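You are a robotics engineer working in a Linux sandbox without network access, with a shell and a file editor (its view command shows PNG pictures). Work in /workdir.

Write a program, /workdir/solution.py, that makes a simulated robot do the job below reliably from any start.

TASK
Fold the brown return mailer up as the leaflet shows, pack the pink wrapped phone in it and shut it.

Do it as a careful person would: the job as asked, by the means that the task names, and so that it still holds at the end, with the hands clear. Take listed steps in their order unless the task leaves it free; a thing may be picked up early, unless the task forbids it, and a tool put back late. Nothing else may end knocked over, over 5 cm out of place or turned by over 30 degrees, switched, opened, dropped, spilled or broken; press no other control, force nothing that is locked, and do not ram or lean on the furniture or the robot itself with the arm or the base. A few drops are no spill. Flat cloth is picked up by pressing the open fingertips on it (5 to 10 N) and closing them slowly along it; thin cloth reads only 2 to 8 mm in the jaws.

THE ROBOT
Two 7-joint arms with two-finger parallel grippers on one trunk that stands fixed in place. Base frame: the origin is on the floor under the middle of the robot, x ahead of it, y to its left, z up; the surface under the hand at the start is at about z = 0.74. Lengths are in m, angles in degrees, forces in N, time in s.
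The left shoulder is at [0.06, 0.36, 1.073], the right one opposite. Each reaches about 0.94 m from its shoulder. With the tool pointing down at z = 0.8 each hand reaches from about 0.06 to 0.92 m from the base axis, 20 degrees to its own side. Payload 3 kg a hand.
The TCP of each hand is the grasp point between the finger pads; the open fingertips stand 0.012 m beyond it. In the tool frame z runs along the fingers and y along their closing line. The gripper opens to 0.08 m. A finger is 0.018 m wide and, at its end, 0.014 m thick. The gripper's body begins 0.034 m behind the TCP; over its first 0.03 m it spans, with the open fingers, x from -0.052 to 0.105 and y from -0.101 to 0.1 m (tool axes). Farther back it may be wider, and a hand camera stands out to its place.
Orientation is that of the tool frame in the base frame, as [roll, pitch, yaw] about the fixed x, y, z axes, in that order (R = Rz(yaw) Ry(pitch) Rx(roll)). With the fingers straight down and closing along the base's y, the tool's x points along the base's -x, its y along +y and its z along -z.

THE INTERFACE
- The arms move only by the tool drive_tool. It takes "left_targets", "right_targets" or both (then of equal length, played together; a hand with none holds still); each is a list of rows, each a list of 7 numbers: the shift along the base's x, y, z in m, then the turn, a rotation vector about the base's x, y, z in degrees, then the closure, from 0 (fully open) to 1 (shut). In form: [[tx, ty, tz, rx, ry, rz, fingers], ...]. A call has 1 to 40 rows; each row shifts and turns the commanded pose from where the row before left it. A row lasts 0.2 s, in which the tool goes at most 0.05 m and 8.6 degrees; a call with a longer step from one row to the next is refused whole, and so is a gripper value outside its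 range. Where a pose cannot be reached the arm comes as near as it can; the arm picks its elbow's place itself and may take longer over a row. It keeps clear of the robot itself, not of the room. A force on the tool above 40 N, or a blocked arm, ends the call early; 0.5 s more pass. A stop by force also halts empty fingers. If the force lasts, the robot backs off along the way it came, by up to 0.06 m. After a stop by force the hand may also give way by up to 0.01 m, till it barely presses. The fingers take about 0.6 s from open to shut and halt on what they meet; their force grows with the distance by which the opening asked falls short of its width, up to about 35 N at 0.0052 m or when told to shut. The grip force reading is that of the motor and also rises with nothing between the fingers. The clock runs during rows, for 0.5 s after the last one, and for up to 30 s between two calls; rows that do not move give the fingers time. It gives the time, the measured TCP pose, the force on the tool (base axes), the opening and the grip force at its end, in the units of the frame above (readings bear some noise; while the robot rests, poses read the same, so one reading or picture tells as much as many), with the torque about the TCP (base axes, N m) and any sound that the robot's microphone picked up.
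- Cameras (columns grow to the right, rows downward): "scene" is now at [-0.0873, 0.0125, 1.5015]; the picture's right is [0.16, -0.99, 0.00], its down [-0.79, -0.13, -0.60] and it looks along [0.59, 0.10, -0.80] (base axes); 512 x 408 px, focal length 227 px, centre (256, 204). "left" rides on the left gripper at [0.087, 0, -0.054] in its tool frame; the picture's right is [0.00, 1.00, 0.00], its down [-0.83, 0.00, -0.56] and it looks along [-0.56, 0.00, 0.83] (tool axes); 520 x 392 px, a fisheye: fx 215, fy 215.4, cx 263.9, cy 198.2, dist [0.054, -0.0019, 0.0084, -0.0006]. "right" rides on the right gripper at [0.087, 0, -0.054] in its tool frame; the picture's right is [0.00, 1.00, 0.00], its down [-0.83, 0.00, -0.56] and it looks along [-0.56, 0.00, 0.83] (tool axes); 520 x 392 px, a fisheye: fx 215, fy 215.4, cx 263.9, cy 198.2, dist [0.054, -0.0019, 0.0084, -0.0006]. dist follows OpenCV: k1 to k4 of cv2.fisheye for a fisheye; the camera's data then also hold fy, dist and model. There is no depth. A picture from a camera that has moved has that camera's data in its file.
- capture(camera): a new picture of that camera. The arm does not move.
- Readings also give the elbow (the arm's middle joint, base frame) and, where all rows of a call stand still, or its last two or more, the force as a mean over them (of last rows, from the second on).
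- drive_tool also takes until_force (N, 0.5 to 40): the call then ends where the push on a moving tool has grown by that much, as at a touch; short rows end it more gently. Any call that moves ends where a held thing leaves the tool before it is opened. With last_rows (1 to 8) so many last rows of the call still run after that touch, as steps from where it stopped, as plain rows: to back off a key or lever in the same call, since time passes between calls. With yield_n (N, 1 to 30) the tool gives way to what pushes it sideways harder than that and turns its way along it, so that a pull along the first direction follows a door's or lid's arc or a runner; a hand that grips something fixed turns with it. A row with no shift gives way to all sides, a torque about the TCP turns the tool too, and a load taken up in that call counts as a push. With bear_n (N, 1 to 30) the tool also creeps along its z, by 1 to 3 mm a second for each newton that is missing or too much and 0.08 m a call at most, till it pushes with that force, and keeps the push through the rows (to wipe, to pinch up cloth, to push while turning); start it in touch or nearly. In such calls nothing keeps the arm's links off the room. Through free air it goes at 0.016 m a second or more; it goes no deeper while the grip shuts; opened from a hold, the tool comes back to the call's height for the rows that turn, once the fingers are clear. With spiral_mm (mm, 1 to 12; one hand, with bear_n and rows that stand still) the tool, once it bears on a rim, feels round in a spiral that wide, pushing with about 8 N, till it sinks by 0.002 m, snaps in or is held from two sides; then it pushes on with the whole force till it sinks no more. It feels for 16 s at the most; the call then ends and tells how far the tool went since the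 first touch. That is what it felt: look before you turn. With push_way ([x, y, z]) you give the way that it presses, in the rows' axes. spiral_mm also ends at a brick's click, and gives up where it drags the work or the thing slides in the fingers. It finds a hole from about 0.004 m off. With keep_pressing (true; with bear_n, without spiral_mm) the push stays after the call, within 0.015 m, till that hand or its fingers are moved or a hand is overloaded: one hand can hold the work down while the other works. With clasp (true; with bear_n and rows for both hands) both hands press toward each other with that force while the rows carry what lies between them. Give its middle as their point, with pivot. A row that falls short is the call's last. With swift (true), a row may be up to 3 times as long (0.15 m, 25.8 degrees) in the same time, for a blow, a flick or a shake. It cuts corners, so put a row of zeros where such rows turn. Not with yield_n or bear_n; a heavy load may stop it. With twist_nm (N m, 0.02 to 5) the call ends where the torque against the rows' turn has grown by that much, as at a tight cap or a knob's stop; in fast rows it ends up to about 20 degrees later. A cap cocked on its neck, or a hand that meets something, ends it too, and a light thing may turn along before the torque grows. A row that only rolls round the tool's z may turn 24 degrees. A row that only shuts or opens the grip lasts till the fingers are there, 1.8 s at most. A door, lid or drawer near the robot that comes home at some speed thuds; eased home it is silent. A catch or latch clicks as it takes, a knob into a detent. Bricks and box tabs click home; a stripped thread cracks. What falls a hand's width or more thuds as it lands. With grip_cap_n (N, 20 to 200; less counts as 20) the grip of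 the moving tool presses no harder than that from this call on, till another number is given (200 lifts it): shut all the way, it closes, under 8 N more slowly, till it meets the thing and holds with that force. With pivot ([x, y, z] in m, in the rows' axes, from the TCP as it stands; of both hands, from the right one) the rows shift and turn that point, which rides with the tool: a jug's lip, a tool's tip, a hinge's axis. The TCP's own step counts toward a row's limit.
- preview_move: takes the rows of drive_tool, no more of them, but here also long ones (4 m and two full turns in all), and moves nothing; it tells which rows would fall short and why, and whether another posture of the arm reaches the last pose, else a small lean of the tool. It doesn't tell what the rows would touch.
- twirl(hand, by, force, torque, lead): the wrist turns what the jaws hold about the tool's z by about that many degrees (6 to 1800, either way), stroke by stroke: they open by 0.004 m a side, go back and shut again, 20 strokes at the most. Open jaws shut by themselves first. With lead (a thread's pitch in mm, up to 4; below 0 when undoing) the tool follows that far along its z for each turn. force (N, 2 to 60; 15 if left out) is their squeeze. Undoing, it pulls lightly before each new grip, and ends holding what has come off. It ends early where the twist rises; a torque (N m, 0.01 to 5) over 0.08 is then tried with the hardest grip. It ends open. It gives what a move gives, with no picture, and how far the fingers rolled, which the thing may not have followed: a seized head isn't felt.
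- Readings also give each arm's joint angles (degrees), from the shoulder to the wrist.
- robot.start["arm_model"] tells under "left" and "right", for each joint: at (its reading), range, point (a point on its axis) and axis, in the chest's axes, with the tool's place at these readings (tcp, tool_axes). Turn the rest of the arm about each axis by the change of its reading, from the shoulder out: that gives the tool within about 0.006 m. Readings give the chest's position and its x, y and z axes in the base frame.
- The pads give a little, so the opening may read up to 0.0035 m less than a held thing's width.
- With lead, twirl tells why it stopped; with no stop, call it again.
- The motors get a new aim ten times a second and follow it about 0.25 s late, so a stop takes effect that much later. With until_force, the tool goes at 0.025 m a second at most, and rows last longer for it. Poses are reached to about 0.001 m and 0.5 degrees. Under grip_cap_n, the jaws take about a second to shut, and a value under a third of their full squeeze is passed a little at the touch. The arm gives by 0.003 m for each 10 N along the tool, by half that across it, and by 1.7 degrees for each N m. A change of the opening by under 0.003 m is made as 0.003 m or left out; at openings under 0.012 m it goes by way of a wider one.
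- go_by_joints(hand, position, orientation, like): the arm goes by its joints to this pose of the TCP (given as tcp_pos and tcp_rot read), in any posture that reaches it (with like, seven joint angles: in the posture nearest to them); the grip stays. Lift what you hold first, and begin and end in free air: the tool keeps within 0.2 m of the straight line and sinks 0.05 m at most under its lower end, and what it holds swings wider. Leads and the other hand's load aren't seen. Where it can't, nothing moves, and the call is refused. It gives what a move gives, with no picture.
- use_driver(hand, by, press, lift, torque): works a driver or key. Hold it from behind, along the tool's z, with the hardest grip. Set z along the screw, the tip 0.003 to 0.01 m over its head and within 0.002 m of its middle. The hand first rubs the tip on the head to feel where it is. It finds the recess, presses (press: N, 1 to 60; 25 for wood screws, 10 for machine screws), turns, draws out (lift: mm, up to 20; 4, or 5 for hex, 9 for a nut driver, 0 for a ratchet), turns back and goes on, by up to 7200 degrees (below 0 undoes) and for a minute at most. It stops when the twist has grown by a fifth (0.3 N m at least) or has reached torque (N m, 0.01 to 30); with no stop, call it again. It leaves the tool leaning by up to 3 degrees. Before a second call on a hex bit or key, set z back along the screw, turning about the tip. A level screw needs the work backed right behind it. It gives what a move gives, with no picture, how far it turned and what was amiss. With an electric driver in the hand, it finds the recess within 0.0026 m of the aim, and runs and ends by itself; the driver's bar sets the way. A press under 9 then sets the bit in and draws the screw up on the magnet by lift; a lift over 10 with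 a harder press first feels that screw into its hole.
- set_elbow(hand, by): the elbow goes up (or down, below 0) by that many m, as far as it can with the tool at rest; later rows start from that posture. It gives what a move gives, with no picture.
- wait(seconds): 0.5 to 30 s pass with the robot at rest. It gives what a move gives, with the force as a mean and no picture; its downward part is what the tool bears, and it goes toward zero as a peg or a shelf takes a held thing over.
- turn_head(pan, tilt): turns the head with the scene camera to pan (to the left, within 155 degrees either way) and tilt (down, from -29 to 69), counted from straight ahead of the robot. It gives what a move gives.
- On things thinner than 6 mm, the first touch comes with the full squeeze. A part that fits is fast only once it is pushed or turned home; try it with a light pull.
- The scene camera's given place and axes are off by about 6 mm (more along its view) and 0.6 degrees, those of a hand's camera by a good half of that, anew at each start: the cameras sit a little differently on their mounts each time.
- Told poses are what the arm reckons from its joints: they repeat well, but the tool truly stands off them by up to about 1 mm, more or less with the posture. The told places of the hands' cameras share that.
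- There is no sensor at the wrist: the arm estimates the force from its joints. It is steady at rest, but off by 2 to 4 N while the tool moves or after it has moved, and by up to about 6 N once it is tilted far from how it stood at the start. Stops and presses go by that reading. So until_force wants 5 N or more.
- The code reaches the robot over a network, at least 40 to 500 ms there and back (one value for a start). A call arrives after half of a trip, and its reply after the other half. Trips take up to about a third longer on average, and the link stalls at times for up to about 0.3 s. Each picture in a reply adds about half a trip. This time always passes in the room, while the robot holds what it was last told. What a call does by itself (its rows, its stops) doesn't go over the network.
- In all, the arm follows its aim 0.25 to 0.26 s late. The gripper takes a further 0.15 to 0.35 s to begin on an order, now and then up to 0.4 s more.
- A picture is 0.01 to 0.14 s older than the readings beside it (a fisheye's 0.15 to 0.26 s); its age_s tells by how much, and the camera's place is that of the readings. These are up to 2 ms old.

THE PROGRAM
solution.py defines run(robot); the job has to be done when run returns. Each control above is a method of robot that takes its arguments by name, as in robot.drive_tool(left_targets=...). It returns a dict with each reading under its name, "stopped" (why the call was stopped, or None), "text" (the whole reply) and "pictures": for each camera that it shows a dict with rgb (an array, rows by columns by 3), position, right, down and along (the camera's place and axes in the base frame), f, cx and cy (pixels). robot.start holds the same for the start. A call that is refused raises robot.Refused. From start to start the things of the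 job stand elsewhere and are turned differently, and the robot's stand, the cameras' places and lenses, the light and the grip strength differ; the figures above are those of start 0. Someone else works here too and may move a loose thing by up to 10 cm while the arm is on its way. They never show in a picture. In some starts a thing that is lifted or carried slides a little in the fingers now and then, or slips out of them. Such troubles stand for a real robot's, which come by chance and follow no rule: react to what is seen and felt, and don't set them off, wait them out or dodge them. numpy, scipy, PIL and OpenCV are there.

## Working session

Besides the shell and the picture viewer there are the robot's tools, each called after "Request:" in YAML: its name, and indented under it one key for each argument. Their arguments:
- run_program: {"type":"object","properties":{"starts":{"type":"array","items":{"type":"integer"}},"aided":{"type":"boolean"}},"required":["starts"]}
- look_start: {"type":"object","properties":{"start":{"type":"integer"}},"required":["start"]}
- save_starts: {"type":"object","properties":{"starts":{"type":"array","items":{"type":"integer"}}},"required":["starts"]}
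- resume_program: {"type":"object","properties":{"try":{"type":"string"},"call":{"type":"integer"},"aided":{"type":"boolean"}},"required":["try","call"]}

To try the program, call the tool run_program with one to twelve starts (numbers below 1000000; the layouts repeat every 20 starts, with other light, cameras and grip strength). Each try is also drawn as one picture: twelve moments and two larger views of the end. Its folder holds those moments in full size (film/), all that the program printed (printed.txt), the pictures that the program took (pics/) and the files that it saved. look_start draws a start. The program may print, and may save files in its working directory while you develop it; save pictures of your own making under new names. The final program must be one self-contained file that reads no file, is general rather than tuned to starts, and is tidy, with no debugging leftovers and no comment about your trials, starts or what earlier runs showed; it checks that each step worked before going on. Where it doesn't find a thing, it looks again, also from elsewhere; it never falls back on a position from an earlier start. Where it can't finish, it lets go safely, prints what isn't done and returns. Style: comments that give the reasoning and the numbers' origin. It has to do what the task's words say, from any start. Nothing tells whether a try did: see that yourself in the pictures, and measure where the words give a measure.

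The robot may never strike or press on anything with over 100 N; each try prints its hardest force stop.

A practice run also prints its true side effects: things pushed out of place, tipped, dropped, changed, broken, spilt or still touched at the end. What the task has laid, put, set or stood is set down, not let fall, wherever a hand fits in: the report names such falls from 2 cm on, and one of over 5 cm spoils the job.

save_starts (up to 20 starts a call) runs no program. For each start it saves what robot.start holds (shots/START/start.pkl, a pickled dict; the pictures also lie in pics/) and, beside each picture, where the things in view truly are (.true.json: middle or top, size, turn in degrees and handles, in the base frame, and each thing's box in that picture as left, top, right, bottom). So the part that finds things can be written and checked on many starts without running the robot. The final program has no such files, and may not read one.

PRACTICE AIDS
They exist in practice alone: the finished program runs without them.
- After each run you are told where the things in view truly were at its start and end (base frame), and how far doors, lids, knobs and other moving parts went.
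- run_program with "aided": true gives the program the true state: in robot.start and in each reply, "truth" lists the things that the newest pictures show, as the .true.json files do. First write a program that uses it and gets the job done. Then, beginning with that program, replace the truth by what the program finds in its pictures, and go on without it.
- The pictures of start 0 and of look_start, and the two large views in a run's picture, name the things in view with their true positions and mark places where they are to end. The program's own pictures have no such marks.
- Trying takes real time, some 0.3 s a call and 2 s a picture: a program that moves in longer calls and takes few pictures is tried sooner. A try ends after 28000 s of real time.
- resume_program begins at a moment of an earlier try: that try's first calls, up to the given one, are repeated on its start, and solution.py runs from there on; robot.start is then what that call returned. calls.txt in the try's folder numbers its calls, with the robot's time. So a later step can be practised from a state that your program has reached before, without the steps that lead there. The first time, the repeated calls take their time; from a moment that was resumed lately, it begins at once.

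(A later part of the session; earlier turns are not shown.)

```bash
cd /workdir; cat src/50_table.py src/90_run.py
```

```text
# ---------------------------------------------------------------------------------------------
# The table: where there is room, and how to get the blank there
# ---------------------------------------------------------------------------------------------

BLANK_MIDDLE = vec(0, 50)  # of the smallest circle round the flat blank; its weight acts near it
BLANK = lowest(rim(flat_blank(0, 0, 0, 0))[0], 20)
SHORTEST, LONGEST = 207, 700  # from shoulder to wrist, by the range of the elbow joint


class Needs(NamedTuple):
    """What a stretch of work takes, in the box frame."""

    yaw: float
    card: np.ndarray  # points that the card will occupy
    hands: list  # (hand, pose) at their farthest
    borne: list  # places that need the table under them

    def points(self):
        return lowest(np.vstack([self.card] + [hand_points(pose) for _, pose in self.hands])) @ spin(Z, self.yaw).T

    def cramp(self, origins):
        """How far a wrist comes within 255 mm of its shoulder, where the arm has few postures left."""
        near = [np.linalg.norm(wrist(hand, pose.turned(spin(Z, self.yaw)), origins)[:, :2], axis=1)
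                for hand, pose in self.hands]
        return np.maximum(255 - np.min(near, axis=0), 0)


def wrist(hand, pose, origins=0):
    """From the shoulder to the wrist's centre, 207 mm behind the TCP and 88 mm off the tool's axis."""
    flange = origins + pose.p - 207 * pose.R[:, 2] - SHOULDERS[hand]
    radial = flange - np.multiply.outer(flange @ pose.R[:, 2], pose.R[:, 2])
    return flange - 88 * radial / np.linalg.norm(radial, axis=-1, keepdims=True).clip(88)


def stretch(hand, pose, origins=0):
    return np.linalg.norm(wrist(hand, pose, origins), axis=-1)


def arm_margin(hand, pose, origins):
    """How far a pose, shifted by each origin, is within what the arm can do."""
    # The robot keeps its TCP over 215 mm ahead of its own axis.
    length = stretch(hand, pose, origins)
    return np.minimum.reduce([LONGEST - length, length - SHORTEST, origins[:, 0] + pose.p[0] - 215])


def grasping(phone, like):
    """Of the two ways round, the one with the camera nearer to like.

    Far out, the hand leans toward its shoulder, which gains 3.6 mm a degree.
    """
    along, outward = spin(Z, phone.yaw) @ X, (phone.middle - SHOULDERS[RIGHT]) * (1, 1, 0)
    pose = on_phone(phone, along * np.sign(along @ like))
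    lean = np.clip((stretch(RIGHT, pose) - LONGEST) / 3.6, 0, 14)
    return pose.turned(spin(np.cross(outward, Z) / np.linalg.norm(outward), lean), pose.p)


class Table:
    """A map from above, of how far each place is from other things and from the table's edge."""

    CELL = 5.0
    CORNER, FAR_CORNER = vec(0, -750), vec(1200, 900)

    def __init__(self, views, height):
        self.shape = tuple(np.round((self.FAR_CORNER - self.CORNER) / self.CELL).astype(int)[1::-1] + 1)
        self.cells = block_points(self.CORNER, self.FAR_CORNER, self.CELL).reshape(*self.shape, 3)
        places = self.cells + Z * height
        # A thing hides the table behind it from one camera, but seldom from all.
        blue = np.zeros(self.shape, bool)
        for view in views:
            blue |= view.sample(np.where(view.hidden, 1, view.brown), view.pixels(places), 1.0) < 0.25
        blue = ndimage.binary_opening(blue, np.ones((3, 3)))
        labels, count = ndimage.label(blue)
        if not count:
            raise Snag("the table is not found")
        sizes = np.bincount(labels[blue])
        top = np.argwhere(sizes[labels] * blue > 0.05 * sizes.max())[:, ::-1].astype(np.int32)
        self.top = cv2.fillConvexPoly(np.zeros(self.shape, np.uint8), cv2.convexHull(top), 1) > 0
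        self.inside = self.signed_distance(self.top)
        self.things = ~blue & (self.inside > 15)  # the edge itself is ragged in the pictures

    def signed_distance(self, mask):
        return (ndimage.distance_transform_edt(mask) - ndimage.distance_transform_edt(~mask)) * self.CELL

    def index(self, points):
        cell = np.round((points[..., :2] - self.CORNER[:2]) / self.CELL).astype(int)
        return np.clip(cell[..., 1], 0, self.shape[0] - 1), np.clip(cell[..., 0], 0, self.shape[1] - 1)

    def distance_from(self, points):
        clear = np.ones(self.shape, bool)
        clear[self.index(points)] = False
        return ndimage.distance_transform_edt(clear) * self.CELL

    def disregard(self, outlines, margin):
        """Take things of the job, given by convex outlines, off the map."""
        mask = np.zeros(self.shape, np.uint8)
        for outline in outlines:
            cv2.fillConvexPoly(mask, cv2.convexHull(np.column_stack(self.index(outline)[::-1]).astype(np.int32)), 1)
        self.things &= ndimage.distance_transform_edt(mask == 0) * self.CELL > margin
        labels, _ = ndimage.label(self.things)
        self.things &= np.bincount(labels.ravel())[labels] > 12  # smaller specks are glints and fringes
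        self.room = self.signed_distance(~self.things)
        # What stands tall, like a leaflet, hides the table up to its far edge. The rest are trays.
        at_far_edge = self.things & (self.inside[self.index(self.cells + 45 * X)] < 0)
        self.headroom = self.signed_distance(~(np.isin(labels, labels[at_far_edge]) & self.things))

    def margin(self, needs, origins):
        """The least clearance, support or reach to spare, with the box frame at each origin."""
        points, turn = needs.points(), spin(Z, needs.yaw)
        cells, height = self.index(origins[:, None] + points), points[:, 2]
        # Trays are under 30 mm high. Easels are under 280, and lean back by over 0.3 of their height.
        margins = [np.maximum(self.room[cells], height - 30).min(1),
                   np.maximum(self.headroom[cells] + 0.3 * height, height - 280).min(1)]
        margins += [self.inside[self.index(origins + turn @ place)] for place in needs.borne]
        margins += [arm_margin(hand, pose.turned(turn), origins) for hand, pose in needs.hands]
        return np.min(margins, axis=0)

    def best_spot(self, needs, liked):
        origins = liked + square(200, 10)
        margin = self.margin(needs, origins)
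        best = np.argmax(np.minimum(margin, 18) - 0.15 * needs.cramp(origins)
                         - 0.04 * np.linalg.norm(origins - liked, axis=1))
        if margin[best] < -5:
            raise Snag("there is no room on the table to work")
        return origins[best]


def wall_needs():
    """Raising the front and back walls, the lid pointing to the robot's left."""
    hands = [(RIGHT, on_front(20).moved(-25 * Y)), (LEFT, on_back(5).moved(25 * Y)), (RIGHT, BACK_HOLD),
             (RIGHT, prising(0, 0)), (LEFT, on_back(125))]
    # The side flaps sweep a circle when the blank is turned afterwards.
    circle = np.array([spin(Z, -angle) @ vec(x, y) for angle in range(0, 91, 6)
                       for x in (-187, 187) for y in (-46, 46)])
    return Needs(0, np.vstack([BLANK, circle]), hands, [vec(-160, -50), vec(-160, 50), vec(0, 100), vec(60, -60)])


def side_needs():
    """Folding the ears and side walls and packing, the front wall facing the robot."""
    hands = [(RIGHT, on_phone(Phone(vec(0, 0), 0), X))]
    for side in SIDES:
        worker, holder = hand_at(side), hand_at(-side)
        hands += [(worker, under_side(side, 16).moved(side * 25 * X)), (worker, at_ear(side, 1, 58, -20, 85)),
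                  (worker, past_ear(side, 1, 34, 20)), (worker, raising_side(side, 22).moved(side * 15 * X)),
                  (holder, ear_hold(side)), (holder, on_front_wall(-56 * side, 27, 27, 48))]
    card = np.vstack([block_points(vec(-191, -55), vec(191, 55), 20),
                      block_points(vec(-116, 150, 140), vec(116, 150, 140), 20)])  # the lid, pushed back
    return Needs(-90, card, hands, [vec(x, y) for x in (-160, 160) for y in (-60, 60)])


def lid_needs():
    """Creasing the wings and the tuck flap, and shutting the lid."""
    hands = [(RIGHT, on_tuck(30, 45).moved(-50 * Y)), (LEFT, hooking(LEFT, 30).moved(30 * Y))]
    hands += [(hand_at(side), folding_wing(side, -20, 24).moved(side * 40 * X)) for side in SIDES]
    hands += [(LEFT, on_lid_top(1, -35, 60, 50)), (RIGHT, on_lid_top(-1, -15, 60, 50))]
    card = block_points(vec(-96, -55), vec(96, 55), 20)
    return Needs(-90, card, hands, [vec(x, y) for x in (-70, 70) for y in (-50, 45)])


def plan_slide(table, state, goal):
    """The cheapest way to slide the flat blank to goal, at yaw 0, with changes of clasp.

    Returns the first clasp, the poses (x, y, yaw) for it, and the poses of the whole way.
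    """
    spacing, half, yaws = 15.0, 16, np.arange(0, 360, 7.5)
    size = 2 * half + 1
    middles = goal + BLANK_MIDDLE + square(half * spacing, spacing)
    toll = np.full((len(CLASPS), len(yaws), size, size), np.inf)
    for clasp, turn in np.ndindex(toll.shape[:2]):
        axes, poses = spin(Z, yaws[turn]), clasping(CLASPS[clasp], yaws[turn], 8, 1, 8)
        # The hands stay side by side within 55 degrees, or one arm would reach over the other.
        if abs((axes @ poses[LEFT].R[:, 0])[0]) > cos(55):
            needs = Needs(yaws[turn], BLANK, list(poses.items()), list(BLANK_MIDDLE + square(35, 70)))
            origins = middles - axes @ BLANK_MIDDLE
            lack = np.maximum(20 - table.margin(needs, origins), 0)
            toll[clasp, turn].flat = 1 + (lack / 5) ** 2 + (needs.cramp(origins) / 25) ** 2
    toll[..., [0, -1], :] = toll[..., [0, -1]] = np.inf
    # In mm of way: a change of clasp, 7.5 degrees of turn, a cell along x or y.
    moves = [(0, by, 300) for by in range(1, len(CLASPS))]
    moves += [(axis, by, length) for axis, length in ((1, 20), (2, 15), (3, 15)) for by in (1, -1)]
    cost = np.full(toll.shape, np.inf)
    cost[:, 0, half, half] = 0
    while True:
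        options = np.array([np.roll(cost + length * toll, -by, axis) for axis, by, length in moves])
        if not (options.min(0) < cost).any():
            break
        cost = np.minimum(cost, options.min(0))
    middle = vec(state["x"], state["y"]) + spin(Z, state["yaw"]) @ BLANK_MIDDLE
    cell = np.clip(np.round((middle - goal - BLANK_MIDDLE)[:2] / spacing).astype(int) + half, 1, size - 2)
    turn = int(round(state["yaw"] / 7.5)) % len(yaws)
    first = int(np.argmin((cost + 300 * toll)[:, turn, cell[0], cell[1]]))
    node = [first, turn, *cell]
    hands = np.vstack([hand_points(pose) for pose in clasping(CLASPS[first], state["yaw"], *CLASP_OPEN).values()])
    if table.margin(Needs(state["yaw"], hands, [], []), vec(state["x"], state["y"])[None])[0] < -8:
        raise Snag("there is no room for the fingers at the blank's edges")
    way, length = [np.r_[middle[:2], state["yaw"]]], None
    while cost[tuple(node)] > 0:
        axis, by, _ = moves[np.argmin(options[(slice(None), *node)])]
        node[axis] = (node[axis] + by) % toll.shape[axis]
        if axis == 0 and length is None:
            length = len(way)
        way.append(np.r_[middles[node[2] * size + node[3], :2], way[-1][2] + wrap(yaws[node[1]] - way[-1][2])])
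    way.append(np.r_[(goal + BLANK_MIDDLE)[:2], way[-1][2] - wrap(way[-1][2])])
    way = np.array([np.r_[pose[:2] - (spin(Z, pose[2]) @ BLANK_MIDDLE)[:2], pose[2]] for pose in way])
    # Round the lattice's corners off, keeping both ends.
    smooth = ndimage.uniform_filter1d(np.pad(way[:length], ((1, 1), (0, 0)), "edge"), 3, axis=0, mode="nearest")
    return CLASPS[first], smooth, way


def plan_parking(table, phone, swept):
    """The nearest place for the phone off the swept ground, where the right hand can get at it."""
    away = table.distance_from(swept)
    origins = phone.middle + square(400, 10)
    best = None
    for yaw in range(150, 301, 30):  # the hand's camera toward the robot or its right
        lying = Phone(vec(0, 0), 0)
        needs = Needs(yaw, lying.outline(), [(RIGHT, on_phone(lying, X))], [vec(-70, 0), vec(70, 0)])
        gap = away[table.index(origins[:, None] + Phone(vec(0, 0), yaw).outline())].min(1)
        margin = np.minimum(table.margin(needs, origins), gap - 10)
        way = np.linalg.norm(origins - phone.middle, axis=1) + 2 * abs(wrap(2 * (yaw - phone.yaw)))
        merit = np.minimum(margin, 20) - 0.3 * needs.cramp(origins) - 0.02 * way
        if best is None or merit.max() > best[0]:
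            best = merit.max(), margin[merit.argmax()], Phone(origins[merit.argmax()], yaw)
    if best[1] < 0:
        raise Snag("there is no room to put the phone aside")
    return best[2]


def run(robot):
    job = Job(robot)
    try:
        job.run()
    except (Snag, robot.Refused) as snag:
        job.let_go()
        print(f"Not done: could not {job.undone} ({snag}), nor do the steps after it.")
        return
    print("The mailer is folded, with the phone in it, and shut.")
```

```bash
cd /workdir; cat src/60_watch.py; cat dev/job.py; cat rs.sh mk.sh
```

```text
# ---------------------------------------------------------------------------------------------
# Keeping track of the mailer and the phone
# ---------------------------------------------------------------------------------------------

# In the base frame: over the leaflets' 265 mm, and out of the head camera's view of the work.
REST = {hand: Pose(vec(430, 380 * OUTWARD[hand], 335), upright(OUTWARD[hand] * Y), OPEN) for hand in HANDS}
PLACE = {"x": 15.0, "y": 15.0, "yaw": 6.0}  # prior standard deviations of the mailer's pose
CAMERAS = ("scene", LEFT, RIGHT)
HEAD_PAN, HEAD_TILT = 8, 56  # toward the middle of both arms' reach


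def lookouts(swing):
    """Both hands over the mailer, their cameras swung from the outside toward the robot."""
    cameras = {hand: spin(Z, OUTWARD[hand] * swing) @ Y * OUTWARD[hand] for hand in HANDS}
    return {hand: Pose(vec(0, 160 * OUTWARD[hand], TRAVEL), leaning(camera, 12, camera), OPEN)
            for hand, camera in cameras.items()}


def apart(state, other):
    """How far two poses of the mailer differ; a degree counts as 3 mm, as at its rim."""
    return max(np.hypot(state["x"] - other["x"], state["y"] - other["y"]), 3 * abs(wrap(state["yaw"] - other["yaw"])))


class Watch:
    """Finds the mailer and the phone, and keeps the arms' frame on the mailer."""

    def __init__(self, robot):
        self.robot, self.arms = robot, Arms(robot)
        self.mounts = {camera: np.zeros(6) for camera in CAMERAS}
        self.table = self.box = self.phone = None
        self.loose = set()  # the creases that may have turned since the last look
        self.views = []

    def capture(self, cameras=CAMERAS):
        hands = {hand: self.arms.reading(hand) for hand in HANDS}
        self.views = [View(camera, self.robot.capture(camera=camera)["pictures"][camera], hands, self.mounts)
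                      for camera in cameras]
        return self.views

    def believe(self, state):
        self.box = state
        self.arms.set_frame(state["x"], state["y"], state["yaw"])

    def expect(self, angles):
        """Note what a step should make of these creases, for the next look to check."""
        self.box = dict(self.box, **angles)
        self.loose |= set(angles)

    def crept(self, shift):
        """Note that a push has slid the mailer by so much in its own frame."""
        x, y, _ = self.arms.origin + self.arms.axes @ shift
        self.believe(dict(self.box, x=x, y=y))

    def start_afresh(self, hand):
        """To the hand's rest in a plain posture. Going by its joints, it may sink by 50 mm."""
        arms = self.arms
        with suppress(OutOfReach):
            arms.go(hand, [self.aloft(hand, arms.aimed(hand).at_least(TRAVEL + 50))])
        arms.go_by_joints(hand, REST[hand].moved(Z * arms.table[hand]), PLAIN_POSTURE)

    def fly(self, targets):
        """An arm that falls short may be caught in a poor posture, so it starts afresh."""
        try:
            self.fly_by_stages(targets)
        except OutOfReach as short:
            for hand in short.hands:
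                self.start_afresh(hand)
            self.fly_by_stages(targets)

    def fly_by_stages(self, targets):
        """Straight up, across over the lid, and straight down.

        The robot moves its joints as little as it can, so the elbows drift by up to 70 degrees on
        such a way. They are swung out again between its stages.
        """
        arms = self.arms
        up = {hand: self.aloft(hand, arms.aimed(hand)) for hand in targets}
        over = {hand: self.aloft(hand, target) for hand, target in targets.items()}
        stages = [up, over, targets]
        if max(up[hand].away_from(over[hand]) for hand in targets) > 150:
            stages.insert(1, {hand: self.aloft(hand, up[hand].halfway_to(over[hand])) for hand in targets})
        for stage in stages:
            if stage is over or max(pose.away_from(arms.aimed(hand)) for hand, pose in stage.items()) > 1:
                for hand in targets:
                    self.set_elbow(hand, stage[hand], ELBOWS[hand], 14)
                arms.reach(stage, 2.5 if stage is targets else 30)

    def set_elbow(self, hand, pose, swing, slack):
        """For a move to pose. Within 220 mm of its shoulder, a swung wrist's bulge would meet it."""
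        near = np.linalg.norm(wrist(hand, pose.turned(self.arms.axes), self.arms.origin)[:2])
        self.arms.swing_elbow(hand, np.interp(near, (220, 245), (min(swing, 15), swing)), slack)

    def aloft(self, hand, pose):
        """At the height for travel, and shifted by the least that leaves it within the arm's reach."""
        arms, pose, shifts = self.arms, pose.at_least(TRAVEL), square(150, 10)
        margin = arm_margin(hand, pose.turned(arms.axes), arms.origin + shifts)
        return pose.moved(shifts[np.argmax(np.minimum(margin, 8) - 0.2 * np.linalg.norm(shifts, axis=1))] @ arms.axes)

    def fly_in_base(self, targets):
        self.fly({hand: self.arms.to_frame(hand, pose.moved(Z * self.arms.table[hand]))
                  for hand, pose in targets.items()})

    def rest(self, hands=HANDS):
        self.fly_in_base({hand: REST[hand] for hand in hands})

    def look_out(self, swing):
        poses = lookouts(swing)
        middle = rim(self.box)[0].mean(0)
        origin = self.table.best_spot(Needs(0, np.zeros((0, 3)), list(poses.items()), []),
                                      vec(max(middle[0], 400), middle[1]))
        self.fly_in_base({hand: pose.moved(origin) for hand, pose in poses.items()})
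        return self.capture()

    def survey(self):
        """Find the blank, the phone and the free part of the table, and calibrate the cameras."""
        arms = self.arms
        # The hands may start over a leaflet, so they draw back before they turn.
        arms.set_frame(0, 0, 0)
        arms.reach({hand: arms.aimed(hand)._replace(p=vec(430, arms.aimed(hand).p[1], 335)) for hand in HANDS}, 30)
        arms.reach(REST, 30)
        wide = self.find_blank()
        near = self.look_out(0)
        self.believe(fit(near, self.box, PLACE).state)
        self.feel_table()
        near += self.look_out(90)
        for mount in self.mounts.values():
            mount[:] = 0
        height = np.mean(list(arms.table.values()))
        result = fit(wide + near, dict(self.box, z=height), PLACE, (10, 7, 5, 3, 3, 3, 3), calibrate=True)
        if result.support() < 0.7:
            raise Snag("the blank was moved while it was being measured")
        self.believe(result.state)
        self.map_table(wide + near)

    def find_blank(self):
        views, height = [], self.arms.table[LEFT]
        for pan in (HEAD_PAN, 40, -25):
            self.arms.take(self.robot.turn_head(pan=pan, tilt=HEAD_TILT))
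            views += self.capture()
            table = Table(views, height)
            cells = table.cells[::2, ::2][table.things[::2, ::2]]
            cells = cells[views[-3].sample(views[-3].evidence, views[-3].pixels(cells + Z * height)[None])[0] > 0]
            if not len(cells):
                continue
            # The blank fits into its own outline fairly well in three ways, so its edges must decide.
            guesses = [search(views, flat_blank(0, 0, 0, height), cells, sector + np.arange(-12, 13, 6))
                       for sector in range(0, 360, 30)]
            state = max((fit(views, guess, PLACE, (10, 10, 7, 5)) for guess in guesses), key=Fit.support).state
            result = fit(views, state, PLACE, (10, 7, 5, 3, 3, 3), calibrate=True)
            self.phone = find_phone(views, height)
            if result.support() > 0.6 and self.phone:
                self.believe(result.state)
                self.map_table(views)
                return views
        raise Snag("the flat mailer and the phone are not both to be seen")

    def map_table(self, views):
        self.table = Table(views, self.box["z"])
        self.table.disregard(np.split(rim(self.box)[0], RIM_STARTS), 12)
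        self.table.disregard([self.phone.outline()], 20)

    def feel_table(self):
        """Each arm errs by a millimetre, a third of the card's edge; so each touches the card."""
        arms = self.arms
        # On the base and the lid, or on the two side flaps, whichever lie more side by side.
        pair = (vec(0, -40), vec(0, 180)) if abs(cos(self.box["yaw"])) > 0.7 else (vec(-120, 0), vec(120, 0))
        poses = {}
        for hand, point in zip(HANDS, sorted(pair, key=lambda point: -(arms.axes @ point)[1])):
            outward = np.sign(point - np.mean(pair, axis=0))
            poses[hand] = touching(point + 2 * HALF_CARD * Z, leaning(outward, 8, outward), 0, HALF_FINGER)
        self.hover({hand: pose.moved(Z * 60) for hand, pose in poses.items()})
        arms.move({hand: [pose.moved(Z * 20).slow(20)] for hand, pose in poses.items()})
        for height in np.arange(7.5, -16, -2.5):
            arms.move({hand: [pose.moved(Z * height).slow(4)] for hand, pose in poses.items()}, still=1)
            felt = {hand: arms.actual(hand).p[2] - pose.p[2] for hand, pose in poses.items()}
            if min(felt.values()) > height + 2:
                for hand in HANDS:
                    arms.table[hand] += felt[hand] + PAD_GIVE
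                return
        raise Snag("the fingers do not meet the card")

    def locate(self, views):
        """Fit the mailer from where it should be, or else from ever farther round about."""
        spread = dict(PLACE, **{crease: 15.0 if crease in self.loose else 2.0 for crease in CREASES})
        loose = [crease for crease in CREASES if crease in self.loose]
        for reach, sectors in ((40, [0]), (140, [0, -30, 30]), (210, range(0, 360, 30))):
            guesses = [search(views, self.box, square(reach, reach / 14), sector + np.arange(-12, 13, 3))
                       for sector in sectors]
            state = max((fit(views, guess, PLACE, (10, 7)) for guess in guesses), key=Fit.support).state
            result = fit(views, scan(views, state, loose), spread)
            if result.support() > 0.7:
                return result
        return None

    def look(self):
        for swing in (0, 60):
            result = self.locate(self.look_out(swing))
            if result:
                self.believe(result.state)
                if "lid" in self.loose and self.box["lid"] > 60:
                    self.box["lid"] = lid_by_print(self.views[1:], self.box)
                self.loose.clear()
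                self.phone = find_phone(self.views, self.box["z"]) or self.phone
                return
        raise Snag("the mailer is not to be seen where it should be")

    def seek_phone(self):
        """With the right hand high and out of the way; the head turns back afterwards."""
        self.rest([RIGHT])
        for pan in (HEAD_PAN, -25, 40):
            self.arms.take(self.robot.turn_head(pan=pan, tilt=HEAD_TILT))
            phone = find_phone(self.capture(), self.box["z"])
            if phone:
                break
        self.arms.take(self.robot.turn_head(pan=HEAD_PAN, tilt=HEAD_TILT))
        if phone is None:
            raise Snag("the phone is not to be seen")
        return phone

    def hover(self, targets, **elbows):
        """Fly from high up to just short of the card, and set the elbows for the work there."""
        self.fly(targets)
        for hand in targets:
            self.set_elbow(hand, targets[hand], elbows.get(hand, ELBOWS[hand]), 6)

    def approach(self, targets, **elbows):
        """Hover, and make sure from close by that the mailer is still there."""
        self.hover(targets, **elbows)
        result = fit(self.capture(), self.box, dict(x=3.0, y=3.0, yaw=1.0), (7, 5, 3, 3))
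        if result.support() < 0.5 or apart(result.state, self.box) > 6:
            raise Snag("the mailer has been moved")
        self.believe(result.state)

    def carry(self, poses, way, speed, turn):
        """Take hands that hold the mailer along poses (x, y, yaw) of it, at mm and degrees a row."""
        places = [np.array([self.box["x"], self.box["y"], self.box["yaw"]])]
        for place in way:
            change = place - places[-1]
            change[2] = wrap(change[2])
            count = int(np.ceil(max(np.hypot(*change[:2]) / speed, abs(change[2]) / turn)))
            places += list(places[-1] + np.outer(np.arange(1, count + 1) / max(count, 1), change))
        self.arms.set_frame(0, 0, 0)
        self.box = dict(self.box, **dict(zip(PLACE, places[-1])))
        try:
            self.arms.move({hand: [pose.turned(spin(Z, yaw)).moved(vec(x, y)) for x, y, yaw in places]
                            for hand, pose in poses.items()})
        finally:
            self.believe(self.box)


# ---- development runner ----
import pickle, base64, zlib, traceback
TN={'base':'base','front':'fwall','back':'bwall','lid':'lid','tuck':'tuck'}
for s_,n_ in((1,'R'),(-1,'L')):
    for a_,b_ in(('outer','out'),('top','top'),('inner','inn'),('front ear','fear'),('back ear','bear'),('wing','wing')): TN[named(a_,s_)]=n_+b_
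def truestate(T,box):
    m=T['brown return mailer']; s=dict(box,x=1000*m['centre'][0],y=1000*m['centre'][1],yaw=m['yaw'])
    for k,n in TN.items():
        if n in T and 'now' in T[n]: s[k]=T[n]['now']
    s['base']=max(0,np.degrees(np.arcsin(np.clip((1000*m['centre'][2]-741.4)/51.5,-1,1))))
    if s['base']<1.5: s['base']=0
    s['back']-=s['base']; d=spin(Z,s['yaw'])@Y*51.5*(1-cos(s['base'])); s['x']-=d[0]; s['y']-=d[1]
    return s
CHEAT=False; STOP=None; RESUME=None; TRACE=False; RELOOK=False
class Dev(Job):
    def look(self):
        loose=set(self.loose)
        try: super().look()
        except Snag as e:
            print('  look failed',e)
            if not CHEAT: raise
        T=self.robot.T; b=self.box
        if 'brown return mailer' in T:
            t=truestate(T,b)
            KEY={3:['front'],4:['back'],8:['top +1'],9:['top -1'],13:['tuck'],14:['lid']}.get(self.stage,[])
            print(' %d:n%d'%(self.stage,self.robot.n-1+self.n0),fi([b[k] for k in PLACE]),'err '+fi([b['x']-t['x'],b['y']-t['y'],wrap(b['yaw']-t['yaw'])],1) if apart(b,t)>2.5 else '','s%.2f'%self.support if self.support<.8 else '',
                  ' '.join('%s=%d/%d'%(TN[k],round(b[k]),round(t[k])) for k in CREASES if k in KEY or abs(b[k]-t[k])>(20 if self.stage>7 else 12)),end=';')
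            if CHEAT and (apart(b,t)>4 or max(abs(b[k]-t[k]) for k in CREASES)>8): self.believe(t); self.loose.clear(); print('   cheat')
        else: print('  look n%d t%.0f'%(self.robot.n-1,self.arms.reply['t']),fi([b[k] for k in PLACE]),'s%.2f'%self.support,' '.join('%s=%d'%(TN[k],round(b[k])) for k in CREASES if k in loose))
        if TRACE: print('   ',jt(self.arms))
        self.snap()
    support=0
    def locate(self,views):
        self.dump('locate',views); r=super().locate(views); self.support=r.support() if r else 0; return r
    def dump(self,tag,views):
        with open('looks.pkl','ab') as f: pickle.dump(dict(tag=tag,n=self.robot.n-1,box=self.box,loose=set(self.loose),mounts={k:v.copy() for k,v in self.mounts.items()}),f)
    def approach(self,targets,**kw):
        b=self.box
        try: super().approach(targets,**kw)
        finally: self.dump('approach',self.views)
        if 'brown return mailer' in self.robot.T:
            t=truestate(self.robot.T,b); e=lambda b:fi([b['x']-t['x'],b['y']-t['y'],wrap(b['yaw']-t['yaw'])],1)
            if apart(self.box,t)>3: print('  glance',e(b),'->',e(self.box),end=';')
    def snap(self):
        d={k:v for k,v in self.__dict__.items() if k not in('robot','arms','views','table','spots','phone')}
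        d=dict(job=d,table=self.table.__dict__,phone=tuple(self.phone),spots=[(n.yaw,len(n.hands),o) for n,o in self.spots],arms=dict(table=self.arms.table,aim={h:tuple(p) for h,p in self.arms.aim.items()}))
        d['table']={k:v for k,v in d['table'].items() if k in('things','top','shape')}
        pickle.dump(d,open('snap_%d.pkl'%(self.robot.n-1+self.n0),'wb'))
    n0=0
    def restore(self,d):
        self.__dict__.update(d['job']); self.box.setdefault('base',0.0); self.phone=Phone(*d['phone']); self.believe(self.box)
        tb=self.table=Table.__new__(Table); tb.__dict__.update(d['table']); tb.cells=block_points(tb.CORNER,tb.FAR_CORNER,tb.CELL).reshape(*tb.shape,3); tb.inside=tb.signed_distance(tb.top); tb.disregard([vec(0,-750)[None]],1)
        N={(n.yaw,len(n.hands)):n for n in(wall_needs(),side_needs(),lid_needs())}; self.spots=[(N[y,k],o) for y,k,o in d['spots']]
        self.arms.table=d['arms']['table']; self.arms.aim={h:Pose(*p) for h,p in d['arms']['aim'].items()}
    def until(self,what,done,step,**kw):
        self.stage=getattr(self,'stage',0)+1
        if self.stage<self.skip: return
        if STOP and self.stage>STOP: raise SystemExit
        super().until(what,done,step,**kw)
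        if self.stage==1: print('  spots',[fi(o[:2]) for n,o in self.spots],'tab',fi(self.arms.table.values(),1)); self.snap()
    skip=0
def run(robot):
    robot=Spy(robot); job=Dev(robot)
    if RESUME:
        d=pickle.loads(zlib.decompress(base64.b64decode(RESUME[1]))); job.restore(d); job.skip=job.stage; job.stage=0; job.n0=RESUME[0]
        k=3-len(job.spots); job.spots=[job.spots[0]]*k+job.spots
    try:
        if RESUME and RELOOK: job.look()
        job.run(); print('DONE')
    except SystemExit: pass
    except (Snag,robot.Refused) as e: print('NOT DONE',job.undone,e); job.let_go()
    except Exception: print(traceback.format_exc()[-900:])
    pass
#!/bin/bash
# usage: rs.sh run call "flags" [extra dev files] : builds a solution that resumes from runs/run/snap_call.pkl
cd /workdir
python3 - "$1" "$2" "$3" <<'P'
import sys,glob,zlib,base64
f=glob.glob('runs/%s*/snap_%s.pkl'%(sys.argv[1],sys.argv[2]))[0]
open('dev/c1.py','w').write('RESUME=(%s,"%s")\n%s\n'%(sys.argv[2],base64.b64encode(zlib.compress(open(f,'rb').read())).decode(),sys.argv[3]))
print(f)
P
shift 3
./mk.sh dev/job.py dev/c1.py "$@"
#!/bin/bash
# usage: mk.sh [devfile...]  : builds solution.py from src/ (+ dev hooks)
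cd /workdir
if [ $# -eq 0 ]; then cat src/*.py > solution.py; else cat src/*.py dev/hook.py "$@" > solution.py; fi
python3 -m py_compile solution.py && echo built $(wc -l < solution.py)
```

```bash
cd /workdir; cat runs/103_start19/printed.txt | cut -c1-1500; echo; cat runs/103_start14/printed.txt | cut -c1-1500; cat tmp/lg.py
```

```text
  spots ['420,110', '445,90', '370,90'] tab 740.0,740.0
 2:n59 358,85,-77   ; 2:n84 356,95,-83   ; 2:n112 354,89,-89   ; 2:n147 355,45,-90   ; 2:n172 355,29,-89   ; 2:n197 356,19,-85   ; 2:n223 357,15,-85   ; 2:n249 365,-5,-61   ; 2:n269 365,-5,-53   ;NOT DONE slide the blank to a free spot it does not work after several tries

  spots ['400,110', '405,90', '360,90'] tab 740.5,740.5
 2:n54 422,246,-151   ;Trying again to slide the blank to a free spot: a pose is out of reach
 2:n75 422,246,-151   ; 2:n99 422,247,-151   ; 2:n123 422,260,-152   ; 2:n147 421,261,-152   ; 2:n172 421,263,-153   ; 2:n196 412,268,-157   ; 2:n217 355,410,-142   ;Trying again to slide the blank to a free spot: stopped in row 8 (left hand): the arm was blocked (arm near the other arm); the commanded pose is now the measured one
 2:n231 355,410,-142   ;NOT DONE slide the blank to a free spot it does not work after several tries
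import sys,json,glob,numpy as np
from scipy.spatial.transform import Rotation
run=(glob.glob('/workdir/runs/'+sys.argv[1])+glob.glob('/workdir/runs/'+sys.argv[1]+'*'))[0]; a,b=int(sys.argv[2]),int(sys.argv[3])
SHORT={'left ':'L','right ':'R','front ':'f','back ':'b','outer wall':'out','inner wall':'inn','wall top':'top','lid wing':'wing','tuck flap':'tuck'}
def short(n):
    n=n.replace('brown return mailer ','')
    for k,v in SHORT.items(): n=n.replace(k,v)
    return n
f=lambda v,d=0:','.join('%.*f'%(d,x) for x in v)
shown={}; M=None; prev={}
for l in open(run+'/log.jsonl'):
    e=json.loads(l); ch=[]
    for t in e.get('truth',[]):
        k=short(t['name'])
        if k=='brown return mailer': M=t
        if 'now' in t and abs(t['now']-shown.get(k,0))>1.5 and e['n']>=a: ch.append('%s=%d'%(k,round(t['now']))); shown[k]=t['now']
    if not a<=e['n']<=b or 'left_tcp_pos' not in e or e['call']=='capture': continue
    o=np.array([0,0,740.]); R=np.eye(3)
    if M and '-b' not in sys.argv: o[:2]=np.multiply(M['centre'][:2],1000); R=Rotation.from_euler('z',M['yaw'],degrees=True).as_matrix()
    s=''
    for h in('left','right'):
        x='%s:%s F%s w%.0f'%(h[0],f(R.T@(np.multiply(e[h+'_tcp_pos'],1000)-o)),f(R.T@e[h+'_ft_force']),1000*e[h+'_gripper_width'])
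        if '-q' in sys.argv: x+=' q'+f(e[h+'_joint angles'])
        if x!=prev.get(h): s+=x+' '
        prev[h]=x
    print(e['n'],e['call'][:4],'%.0f'%e['t'],s,*ch,'|',M and f([*np.multiply(M['centre'][:2],1000),M['yaw']]),*[x[:200] for x in e['extra'] if x!='stopped: no' and 'joints allow' not in x])
```

```bash
cd /workdir; python3 tmp/lg.py 103_start19 40 270 | grep -v go_b | cut -c1-200 | head -90
```

```text
40 driv 73 l:-127,93,220 F1,-0,-1 w80 r:221,23,220 F-3,1,0 w80  | 358,85,-77
42 driv 78 l:-127,93,220 F-0,0,-1 w80 r:259,23,220 F-2,0,-0 w80  | 358,85,-77
44 driv 81 l:-127,93,220 F-0,-1,-1 w80 r:259,23,97 F-2,2,1 w80  | 358,85,-77
46 driv 84 l:-127,93,220 F0,-1,-1 w80 r:258,24,22 F-1,1,0 w80  | 358,85,-77
47 driv 86 r:258,24,22 F-1,2,0 w55  | 358,85,-77
48 driv 88 l:-127,94,220 F0,-1,-0 w80 r:258,24,54 F-2,1,-2 w55  | 358,85,-77
49 driv 91 l:-127,93,220 F1,-1,-1 w80 r:387,179,54 F-1,-1,-1 w55  | 358,85,-77
50 driv 93 l:-127,93,220 F0,-1,-1 w80 r:387,178,22 F-2,1,1 w55  | 358,85,-77
51 driv 95 l:-127,93,220 F1,-1,-1 w80 r:387,178,22 F-2,1,2 w63  | 358,85,-77
52 driv 97 l:-127,94,220 F1,-1,-1 w80 r:387,178,72 F-1,2,0 w63  | 358,85,-77
54 driv 100 l:-128,93,219 F1,1,-0 w80 r:387,178,220 F-2,2,-0 w63  | 358,85,-77
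55 driv 103 l:-141,86,220 F3,1,-1 w80 r:272,92,219 F-1,1,0 w80  | 358,85,-77
56 driv 106 l:-156,78,220 F1,1,-1 w80 r:157,6,220 F-1,1,1 w80  | 358,85,-77
62 driv 114 l:-161,53,220 F2,0,0 w60 r:161,16,219 F-1,-0,-0 w60  | 358,85,-77
67 driv 123 l:-165,26,220 F2,1,0 w60 r:165,27,220 F-2,0,1 w60  | 358,85,-77
68 driv 125 l:-165,27,85 F2,-0,2 w60 r:166,28,85 F-2,1,2 w60  | 358,85,-77
74 driv 135 l:-165,26,15 F1,-0,0 w60 r:166,28,15 F-1,-1,0 w60  | 358,85,-77
75 driv 139 l:-159,26,34 F-10,-0,1 w62 r:159,28,33 F9,2,2 w61  Linn=9 Rinn=8 Rtop=8 Ltop=8 | 359,84,-77
76 driv 148 l:-64,-31,33 F1,-0,-1 w60 r:230,68,32 F-1,0,0 w60  Ltop=0 Rinn=0 Linn=0 Rtop=0 | 356,95,-83
77 driv 150 l:-47,-58,33 F0,1,-0 w60 r:220,99,32 F-1,0,0 w60  | 356,95,-83
78 driv 153 l:-56,-64,61 F1,-0,-0 w60 r:231,104,60 F-2,0,0 w60  | 356,95,-83
79 driv 155 l:-57,-64,220 F2,-0,-0 w60 r:230,104,219 F-2,0,0 w60  | 356,95,-83
81 driv 159 l:-79,54,220 F2,-0,1 w80 r:237,15,220 F-1,1,-1 w80  | 356,95,-83
91 driv 176 l:-122,41,220 F3,-1,-1 w60 r:201,22,220 F-1,0,-1 w60  | 356,95,-83
94 driv 182 l:-165,26,220 F1,-0,0 w60 r:165,27,220 F-1,0,1 w60  | 356,95,-83
97 driv 187 l:-165,26,85 F1,-0,0 w60 r:165,28,84 F-2,1,-0 w60  | 356,95,-83
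102 driv 195 l:-164,26,15 F1,-1,0 w60 r:165,29,15 F-2,0,2 w60  | 356,95,-83
103 driv 199 l:-159,29,33 F-9,-0,0 w62 r:159,26,32 F10,-1,1 w61  Rinn=8 Linn=8 Rtop=8 Ltop=8 | 356,94,-82
104 driv 208 l:-57,-48,32 F0,-0,-0 w60 r:211,108,32 F-1,0,-0 w60  Ltop=0 Rinn=0 Linn=0 Rtop=0 | 354,90,-89
105 driv 209 l:-46,-61,32 F1,1,-1 w60 r:204,123,32 F-2,1,0 w60  | 354,90,-89
106 driv 212 l:-54,-68,61 F1,-0,0 w60 r:213,130,60 F-2,0,1 w60  | 354,90,-89
107 driv 214 l:-54,-68,220 F1,0,-1 w60 r:213,130,220 F-1,1,-0 w60  | 354,90,-89
109 driv 218 l:-90,47,220 F1,-1,0 w80 r:230,41,220 F-1,-1,1 w80  | 354,90,-89
119 driv 235 l:-127,38,220 F1,1,-2 w60 r:198,34,219 F-1,2,1 w60  | 354,90,-89
120 driv 238 l:-165,28,219 F2,-0,-0 w60 r:166,27,219 F-1,1,1 w60  | 354,90,-89
125 driv 246 l:-164,28,85 F0,1,1 w60 r:166,26,85 F-2,1,-2 w60  | 354,90,-89
132 driv 255 l:-164,28,15 F3,1,0 w60 r:166,27,15 F-2,0,0 w60  | 354,90,-89
133 driv 258 l:-158,28,32 F-9,1,1 w62 r:159,27,33 F9,0,2 w61  Linn=8 Rinn=9 Ltop=8 Rtop=8 | 355,90,-89
134 driv 267 l:-91,-63,32 F2,2,-2 w60 r:156,127,32 F-2,-0,-0 w60  Ltop=0 Linn=0 Rinn=0 Rtop=0 | 355,44,-90
135 driv 270 l:-100,-69,61 F1,0,-0 w60 r:164,133,61 F-2,1,0 w60  | 355,44,-90
136 driv 271 l:-99,-69,61 F2,0,-1 w60 r:165,133,100 F-1,-0,0 w60  | 355,44,-90 left hand out of reach, approached as far as the arm can: row 1 (row 1: the arm would meet the robot's body; short by 0.0
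137 driv 272 l:-99,-69,61 F1,1,-1 w60 r:165,132,131 F-3,0,-0 w60  | 355,44,-90 left hand out of reach, approached as far as the arm can: row 1 (row 1: the arm would meet the robot's body; short by 0.0
138 driv 274 l:-99,-69,61 F1,0,-1 w60 r:165,133,152 F-1,2,0 w60  | 355,44,-90 left hand out of reach, approached as far as the arm can: row 1 (row 1: the arm would meet the robot's body; short by 0.04
139 driv 275 r:165,133,152 F-2,1,0 w60  | 355,44,-90 left hand out of reach, approached as far as the arm can: row 1 (row 1: the arm would meet the robot's body; short by 0.042 m and 0.0 degrees)
141 driv 280 l:-336,75,335 F2,-0,0 w60 r:165,133,270 F-2,0,1 w60  | 355,44,-90
143 driv 287 l:-237,60,277 F1,1,-0 w80 r:303,60,278 F-2,1,1 w80  | 355,44,-90
144 driv 289 l:-137,45,219 F0,-1,-0 w80 r:183,44,220 F-3,1,0 w80  | 355,44,-90
148 driv 295 l:-151,37,219 F0,1,0 w60 r:174,35,221 F-1,1,1 w60  | 355,44,-90
149 driv 298 l:-166,28,219 F1,0,0 w60 r:165,26,220 F-2,1,-0 w60  | 355,44,-90
150 driv 300 l:-166,29,84 F2,-0,0 w60 r:165,27,85 F-3,2,0 w60  | 355,44,-90
157 driv 312 l:-165,29,15 F1,-1,4 w60 r:164,27,15 F-1,-3,3 w60  | 355,44,-90
158 driv 315 l:-159,28,31 F-11,0,1 w62 r:159,28,33 F9,1,3 w61  Linn=7 Rinn=9 Ltop=7 Rtop=8 | 356,44,-90
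159 driv 322 l:-106,-62,31 F1,1,0 w60 r:143,123,33 F-1,0,-0 w60  Ltop=0 Linn=0 Rtop=0 Rinn=0 | 356,29,-89
160 driv 325 l:-115,-68,60 F3,-0,-2 w60 r:152,129,62 F-3,0,0 w60  | 356,29,-89
161 driv 326 l:-115,-68,61 F1,1,-0 w60 r:152,129,101 F-3,2,-0 w60  | 356,29,-89 left hand out of reach, approached as far as the arm can: row 1 (row 1: the arm would meet the robot's body; short by 0.
162 driv 327 l:-115,-68,61 F1,0,-1 w60 r:152,129,131 F-1,0,0 w60  | 356,29,-89 left hand out of reach, approached as far as the arm can: row 1 (row 1: the arm would meet the robot's body; short by 0.0
163 driv 328 r:153,129,153 F-1,-1,0 w60  | 356,29,-89 left hand out of reach, approached as far as the arm can: row 1 (row 1: the arm would meet the robot's body; short by 0.04 m and 0.0 degrees)
164 driv 329 r:152,129,153 F-2,-0,1 w60  | 356,29,-89 left hand out of reach, approached as far as the arm can: row 1 (row 1: the arm would meet the robot's body; short by 0.042 m and 0.0 degrees)
166 driv 335 l:-350,80,335 F2,-0,1 w60 r:151,129,270 F-2,1,0 w60  | 356,29,-89
168 driv 342 l:-251,63,278 F1,-0,0 w80 r:290,54,277 F-2,0,0 w80  | 356,29,-89
169 driv 344 l:-151,47,220 F-0,0,-1 w80 r:170,41,220 F-2,0,1 w80  | 356,29,-89
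173 driv 351 l:-159,37,220 F2,-0,0 w60 r:167,33,220 F-1,2,0 w60  | 356,29,-89
174 driv 353 l:-165,26,220 F1,0,0 w60 r:166,25,220 F-1,1,1 w60  | 356,29,-89
175 driv 355 l:-166,26,85 F2,1,1 w60 r:165,26,84 F-1,1,1 w60  | 356,29,-89
182 driv 367 l:-165,27,15 F0,-1,2 w60 r:164,27,15 F-2,1,2 w60  | 356,29,-89
183 driv 370 l:-159,27,31 F-8,-0,0 w62 r:159,27,33 F9,1,2 w61  Linn=6 Rinn=8 Ltop=7 Rtop=8 | 357,29,-89
184 driv 377 l:-121,-54,32 F0,1,0 w60 r:141,113,32 F-1,0,-0 w60  Ltop=0 Linn=0 Rtop=0 Rinn=0 | 356,19,-85
185 driv 380 l:-130,-60,60 F1,-1,-1 w60 r:151,119,60 F-1,-1,1 w60  | 356,19,-85
186 driv 381 l:-130,-60,60 F0,-0,0 w60 r:150,119,101 F-2,1,-0 w60  | 356,19,-85 left hand out of reach, approached as far as the arm can: row 1 (row 1: the arm would meet the robot's body; short by 0.
187 driv 382 l:-130,-60,60 F1,-0,0 w60 r:151,119,131 F-2,1,0 w60  | 356,19,-85 left hand out of reach, approached as far as the arm can: row 1 (row 1: the arm would meet the robot's body; short by 0.0
188 driv 383 l:-130,-60,60 F1,0,0 w60 r:151,119,153 F-2,1,-1 w60  | 356,19,-85 left hand out of reach, approached as far as the arm can: row 1 (row 1: the arm would meet the robot's body; short by 0.0
189 driv 384 r:151,119,153 F-3,1,-1 w60  | 356,19,-85 left hand out of reach, approached as far as the arm can: row 1 (row 1: the arm would meet the robot's body; short by 0.042 m and 0.0 degrees)
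191 driv 389 l:-353,105,335 F2,1,-2 w60 r:151,120,270 F-2,1,-1 w60  | 356,19,-85
193 driv 397 l:-256,82,277 F2,0,0 w80 r:283,34,278 F-2,1,-1 w80  | 356,19,-85
194 driv 399 l:-157,58,220 F2,0,-1 w80 r:162,30,220 F-0,2,-0 w80  | 356,19,-85
198 driv 405 l:-161,42,220 F1,0,-1 w60 r:163,29,220 F0,-0,0 w60  | 356,19,-85
199 driv 408 l:-165,26,220 F0,2,1 w60 r:164,27,220 F-2,0,1 w60  | 356,19,-85
200 driv 410 l:-165,26,85 F1,2,1 w60 r:165,28,85 F-2,0,1 w60  | 356,19,-85
208 driv 423 l:-165,28,15 F2,1,1 w60 r:165,28,15 F-2,1,1 w60  | 356,19,-85
209 driv 426 l:-158,29,33 F1,-1,-0 w60 r:152,25,33 F-2,2,1 w60  | 357,15,-84
210 driv 432 l:-126,-51,32 F0,1,-0 w60 r:139,110,33 F-2,1,-0 w60  | 357,15,-84
211 driv 435 l:-135,-57,60 F1,0,-0 w60 r:149,117,61 F-2,1,-1 w60  | 357,15,-84
212 driv 437 l:-135,-57,60 F2,-1,0 w60 r:149,116,101 F-1,-0,0 w60  | 357,15,-84 left hand out of reach, approached as far as the arm can: row 1 (row 1: the arm would meet the robot's body; short by 0.
213 driv 438 l:-135,-57,60 F1,-0,-0 w60 r:149,116,131 F-1,-1,-0 w60  | 357,15,-84 left hand out of reach, approached as far as the arm can: row 1 (row 1: the arm would meet the robot's body; short by 
214 driv 439 l:-135,-57,60 F0,-0,-0 w60 r:149,116,154 F-1,1,-1 w60  | 357,15,-84 left hand out of reach, approached as far as the arm can: row 1 (row 1: the arm would meet the robot's body; short by 0
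215 driv 440 l:-135,-57,60 F1,-0,-0 w60 r:149,116,153 F-3,2,-1 w60  | 357,15,-84 left hand out of reach, approached as far as the arm can: row 1 (row 1: the arm would meet the robot's body; short by 0
217 driv 445 l:-355,111,335 F1,0,0 w60 r:149,116,270 F-2,1,-1 w60  | 357,15,-84
219 driv 452 l:-258,85,277 F1,0,0 w80 r:279,29,278 F-2,1,-0 w80  | 357,15,-84
220 driv 454 l:-161,60,220 F2,0,-0 w80 r:159,27,220 F-1,-0,0 w80  | 357,15,-84
224 driv 461 l:-163,45,220 F1,-0,-1 w60 r:162,27,220 F-1,0,1 w60  | 357,15,-84
```

```bash
cd /workdir; ls runs/103_start19 runs/103_start19/film; cat dev/hook.py
```

```text
runs/103_start19:
calls.txt
film
film.png
log.jsonl
looks.pkl
pics
printed.txt
snap_112.pkl
snap_147.pkl
snap_172.pkl
snap_197.pkl
snap_223.pkl
snap_249.pkl
snap_269.pkl
snap_37.pkl
snap_59.pkl
snap_84.pkl
solution.py

runs/103_start19/film:
00_0s.png
01_26s.png
02_61s.png
03_97s.png
04_131s.png
05_179s.png
06_244s.png
07_308s.png
08_399s.png
09_455s.png
10_512s.png
11_554s.png
# ---- development hooks (not part of the solution) ----
import json
np.set_printoptions(precision=1,suppress=True,linewidth=200)
SHORT={'left ':'L','right ':'R','front ':'f','back ':'b','outer wall':'out','inner wall':'inn','wall top':'top','lid wing':'wing','tuck flap':'tuck'}
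def short(n):
    n=n.replace('brown return mailer ','')
    for k,v in SHORT.items(): n=n.replace(k,v)
    return n
def fi(v,d=0): return ','.join('%.*f'%(d,x) for x in v)
SPLIT={}
class Spy:
    def __init__(s,r):
        s.r=r; s.start=r.start; s.Refused=r.Refused; s.T={}; s.n=0; s.note(r.start,'start',{})
    def note(s,d,name,kw):
        for t in d.get('truth',[]): s.T[short(t['name'])]=t
        e={k:v for k,v in d.items() if k not in('pictures','text','arm_model')}; e['call']=name; e['n']=s.n; s.n+=1
        if 'camera' in kw: e['camera']=kw['camera']
        e['extra']=[l for l in d.get('text','').split('\n') if l and not l.startswith(('t:','left_','right_','chest','head','stops so far','sound: none'))]
        with open('log.jsonl','a') as f: f.write(json.dumps(e,default=lambda o:np.asarray(o).tolist())+'\n')
    def __getattr__(s,name):
        def call(**kw):
            if name=='drive_tool' and s.n in SPLIT:
                k=SPLIT[s.n]; N=len(kw.get('left_targets') or kw['right_targets'])
                for i in range(0,N,k):
                    d=s.r.drive_tool(**{a:(b[i:i+k] if a.endswith('targets') else b) for a,b in kw.items()}); s.note(d,name,kw)
                    if d['stopped']: break
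                return d
            d=getattr(s.r,name)(**kw); s.note(d,name,kw); return d
        return call
def jt(a): return 'q '+fi(a.reply['left_joint angles'])+' | '+fi(a.reply['right_joint angles'])
```

```bash
cd /workdir; ls -lt dev | awk '{print $9,$7,$8,$5}' | head -70 | column -c 200; grep -il "drag" dev/*.py runs/*/printed.txt | head -20; ls runs | head -30 | column -c 200
```

```text
dev/e2.py
dev/e53.py
dev/prim.py
runs/003_start19/printed.txt
runs/005_start8/printed.txt
runs/077_start17/printed.txtbash: column: command not found
bash: column: command not found
```

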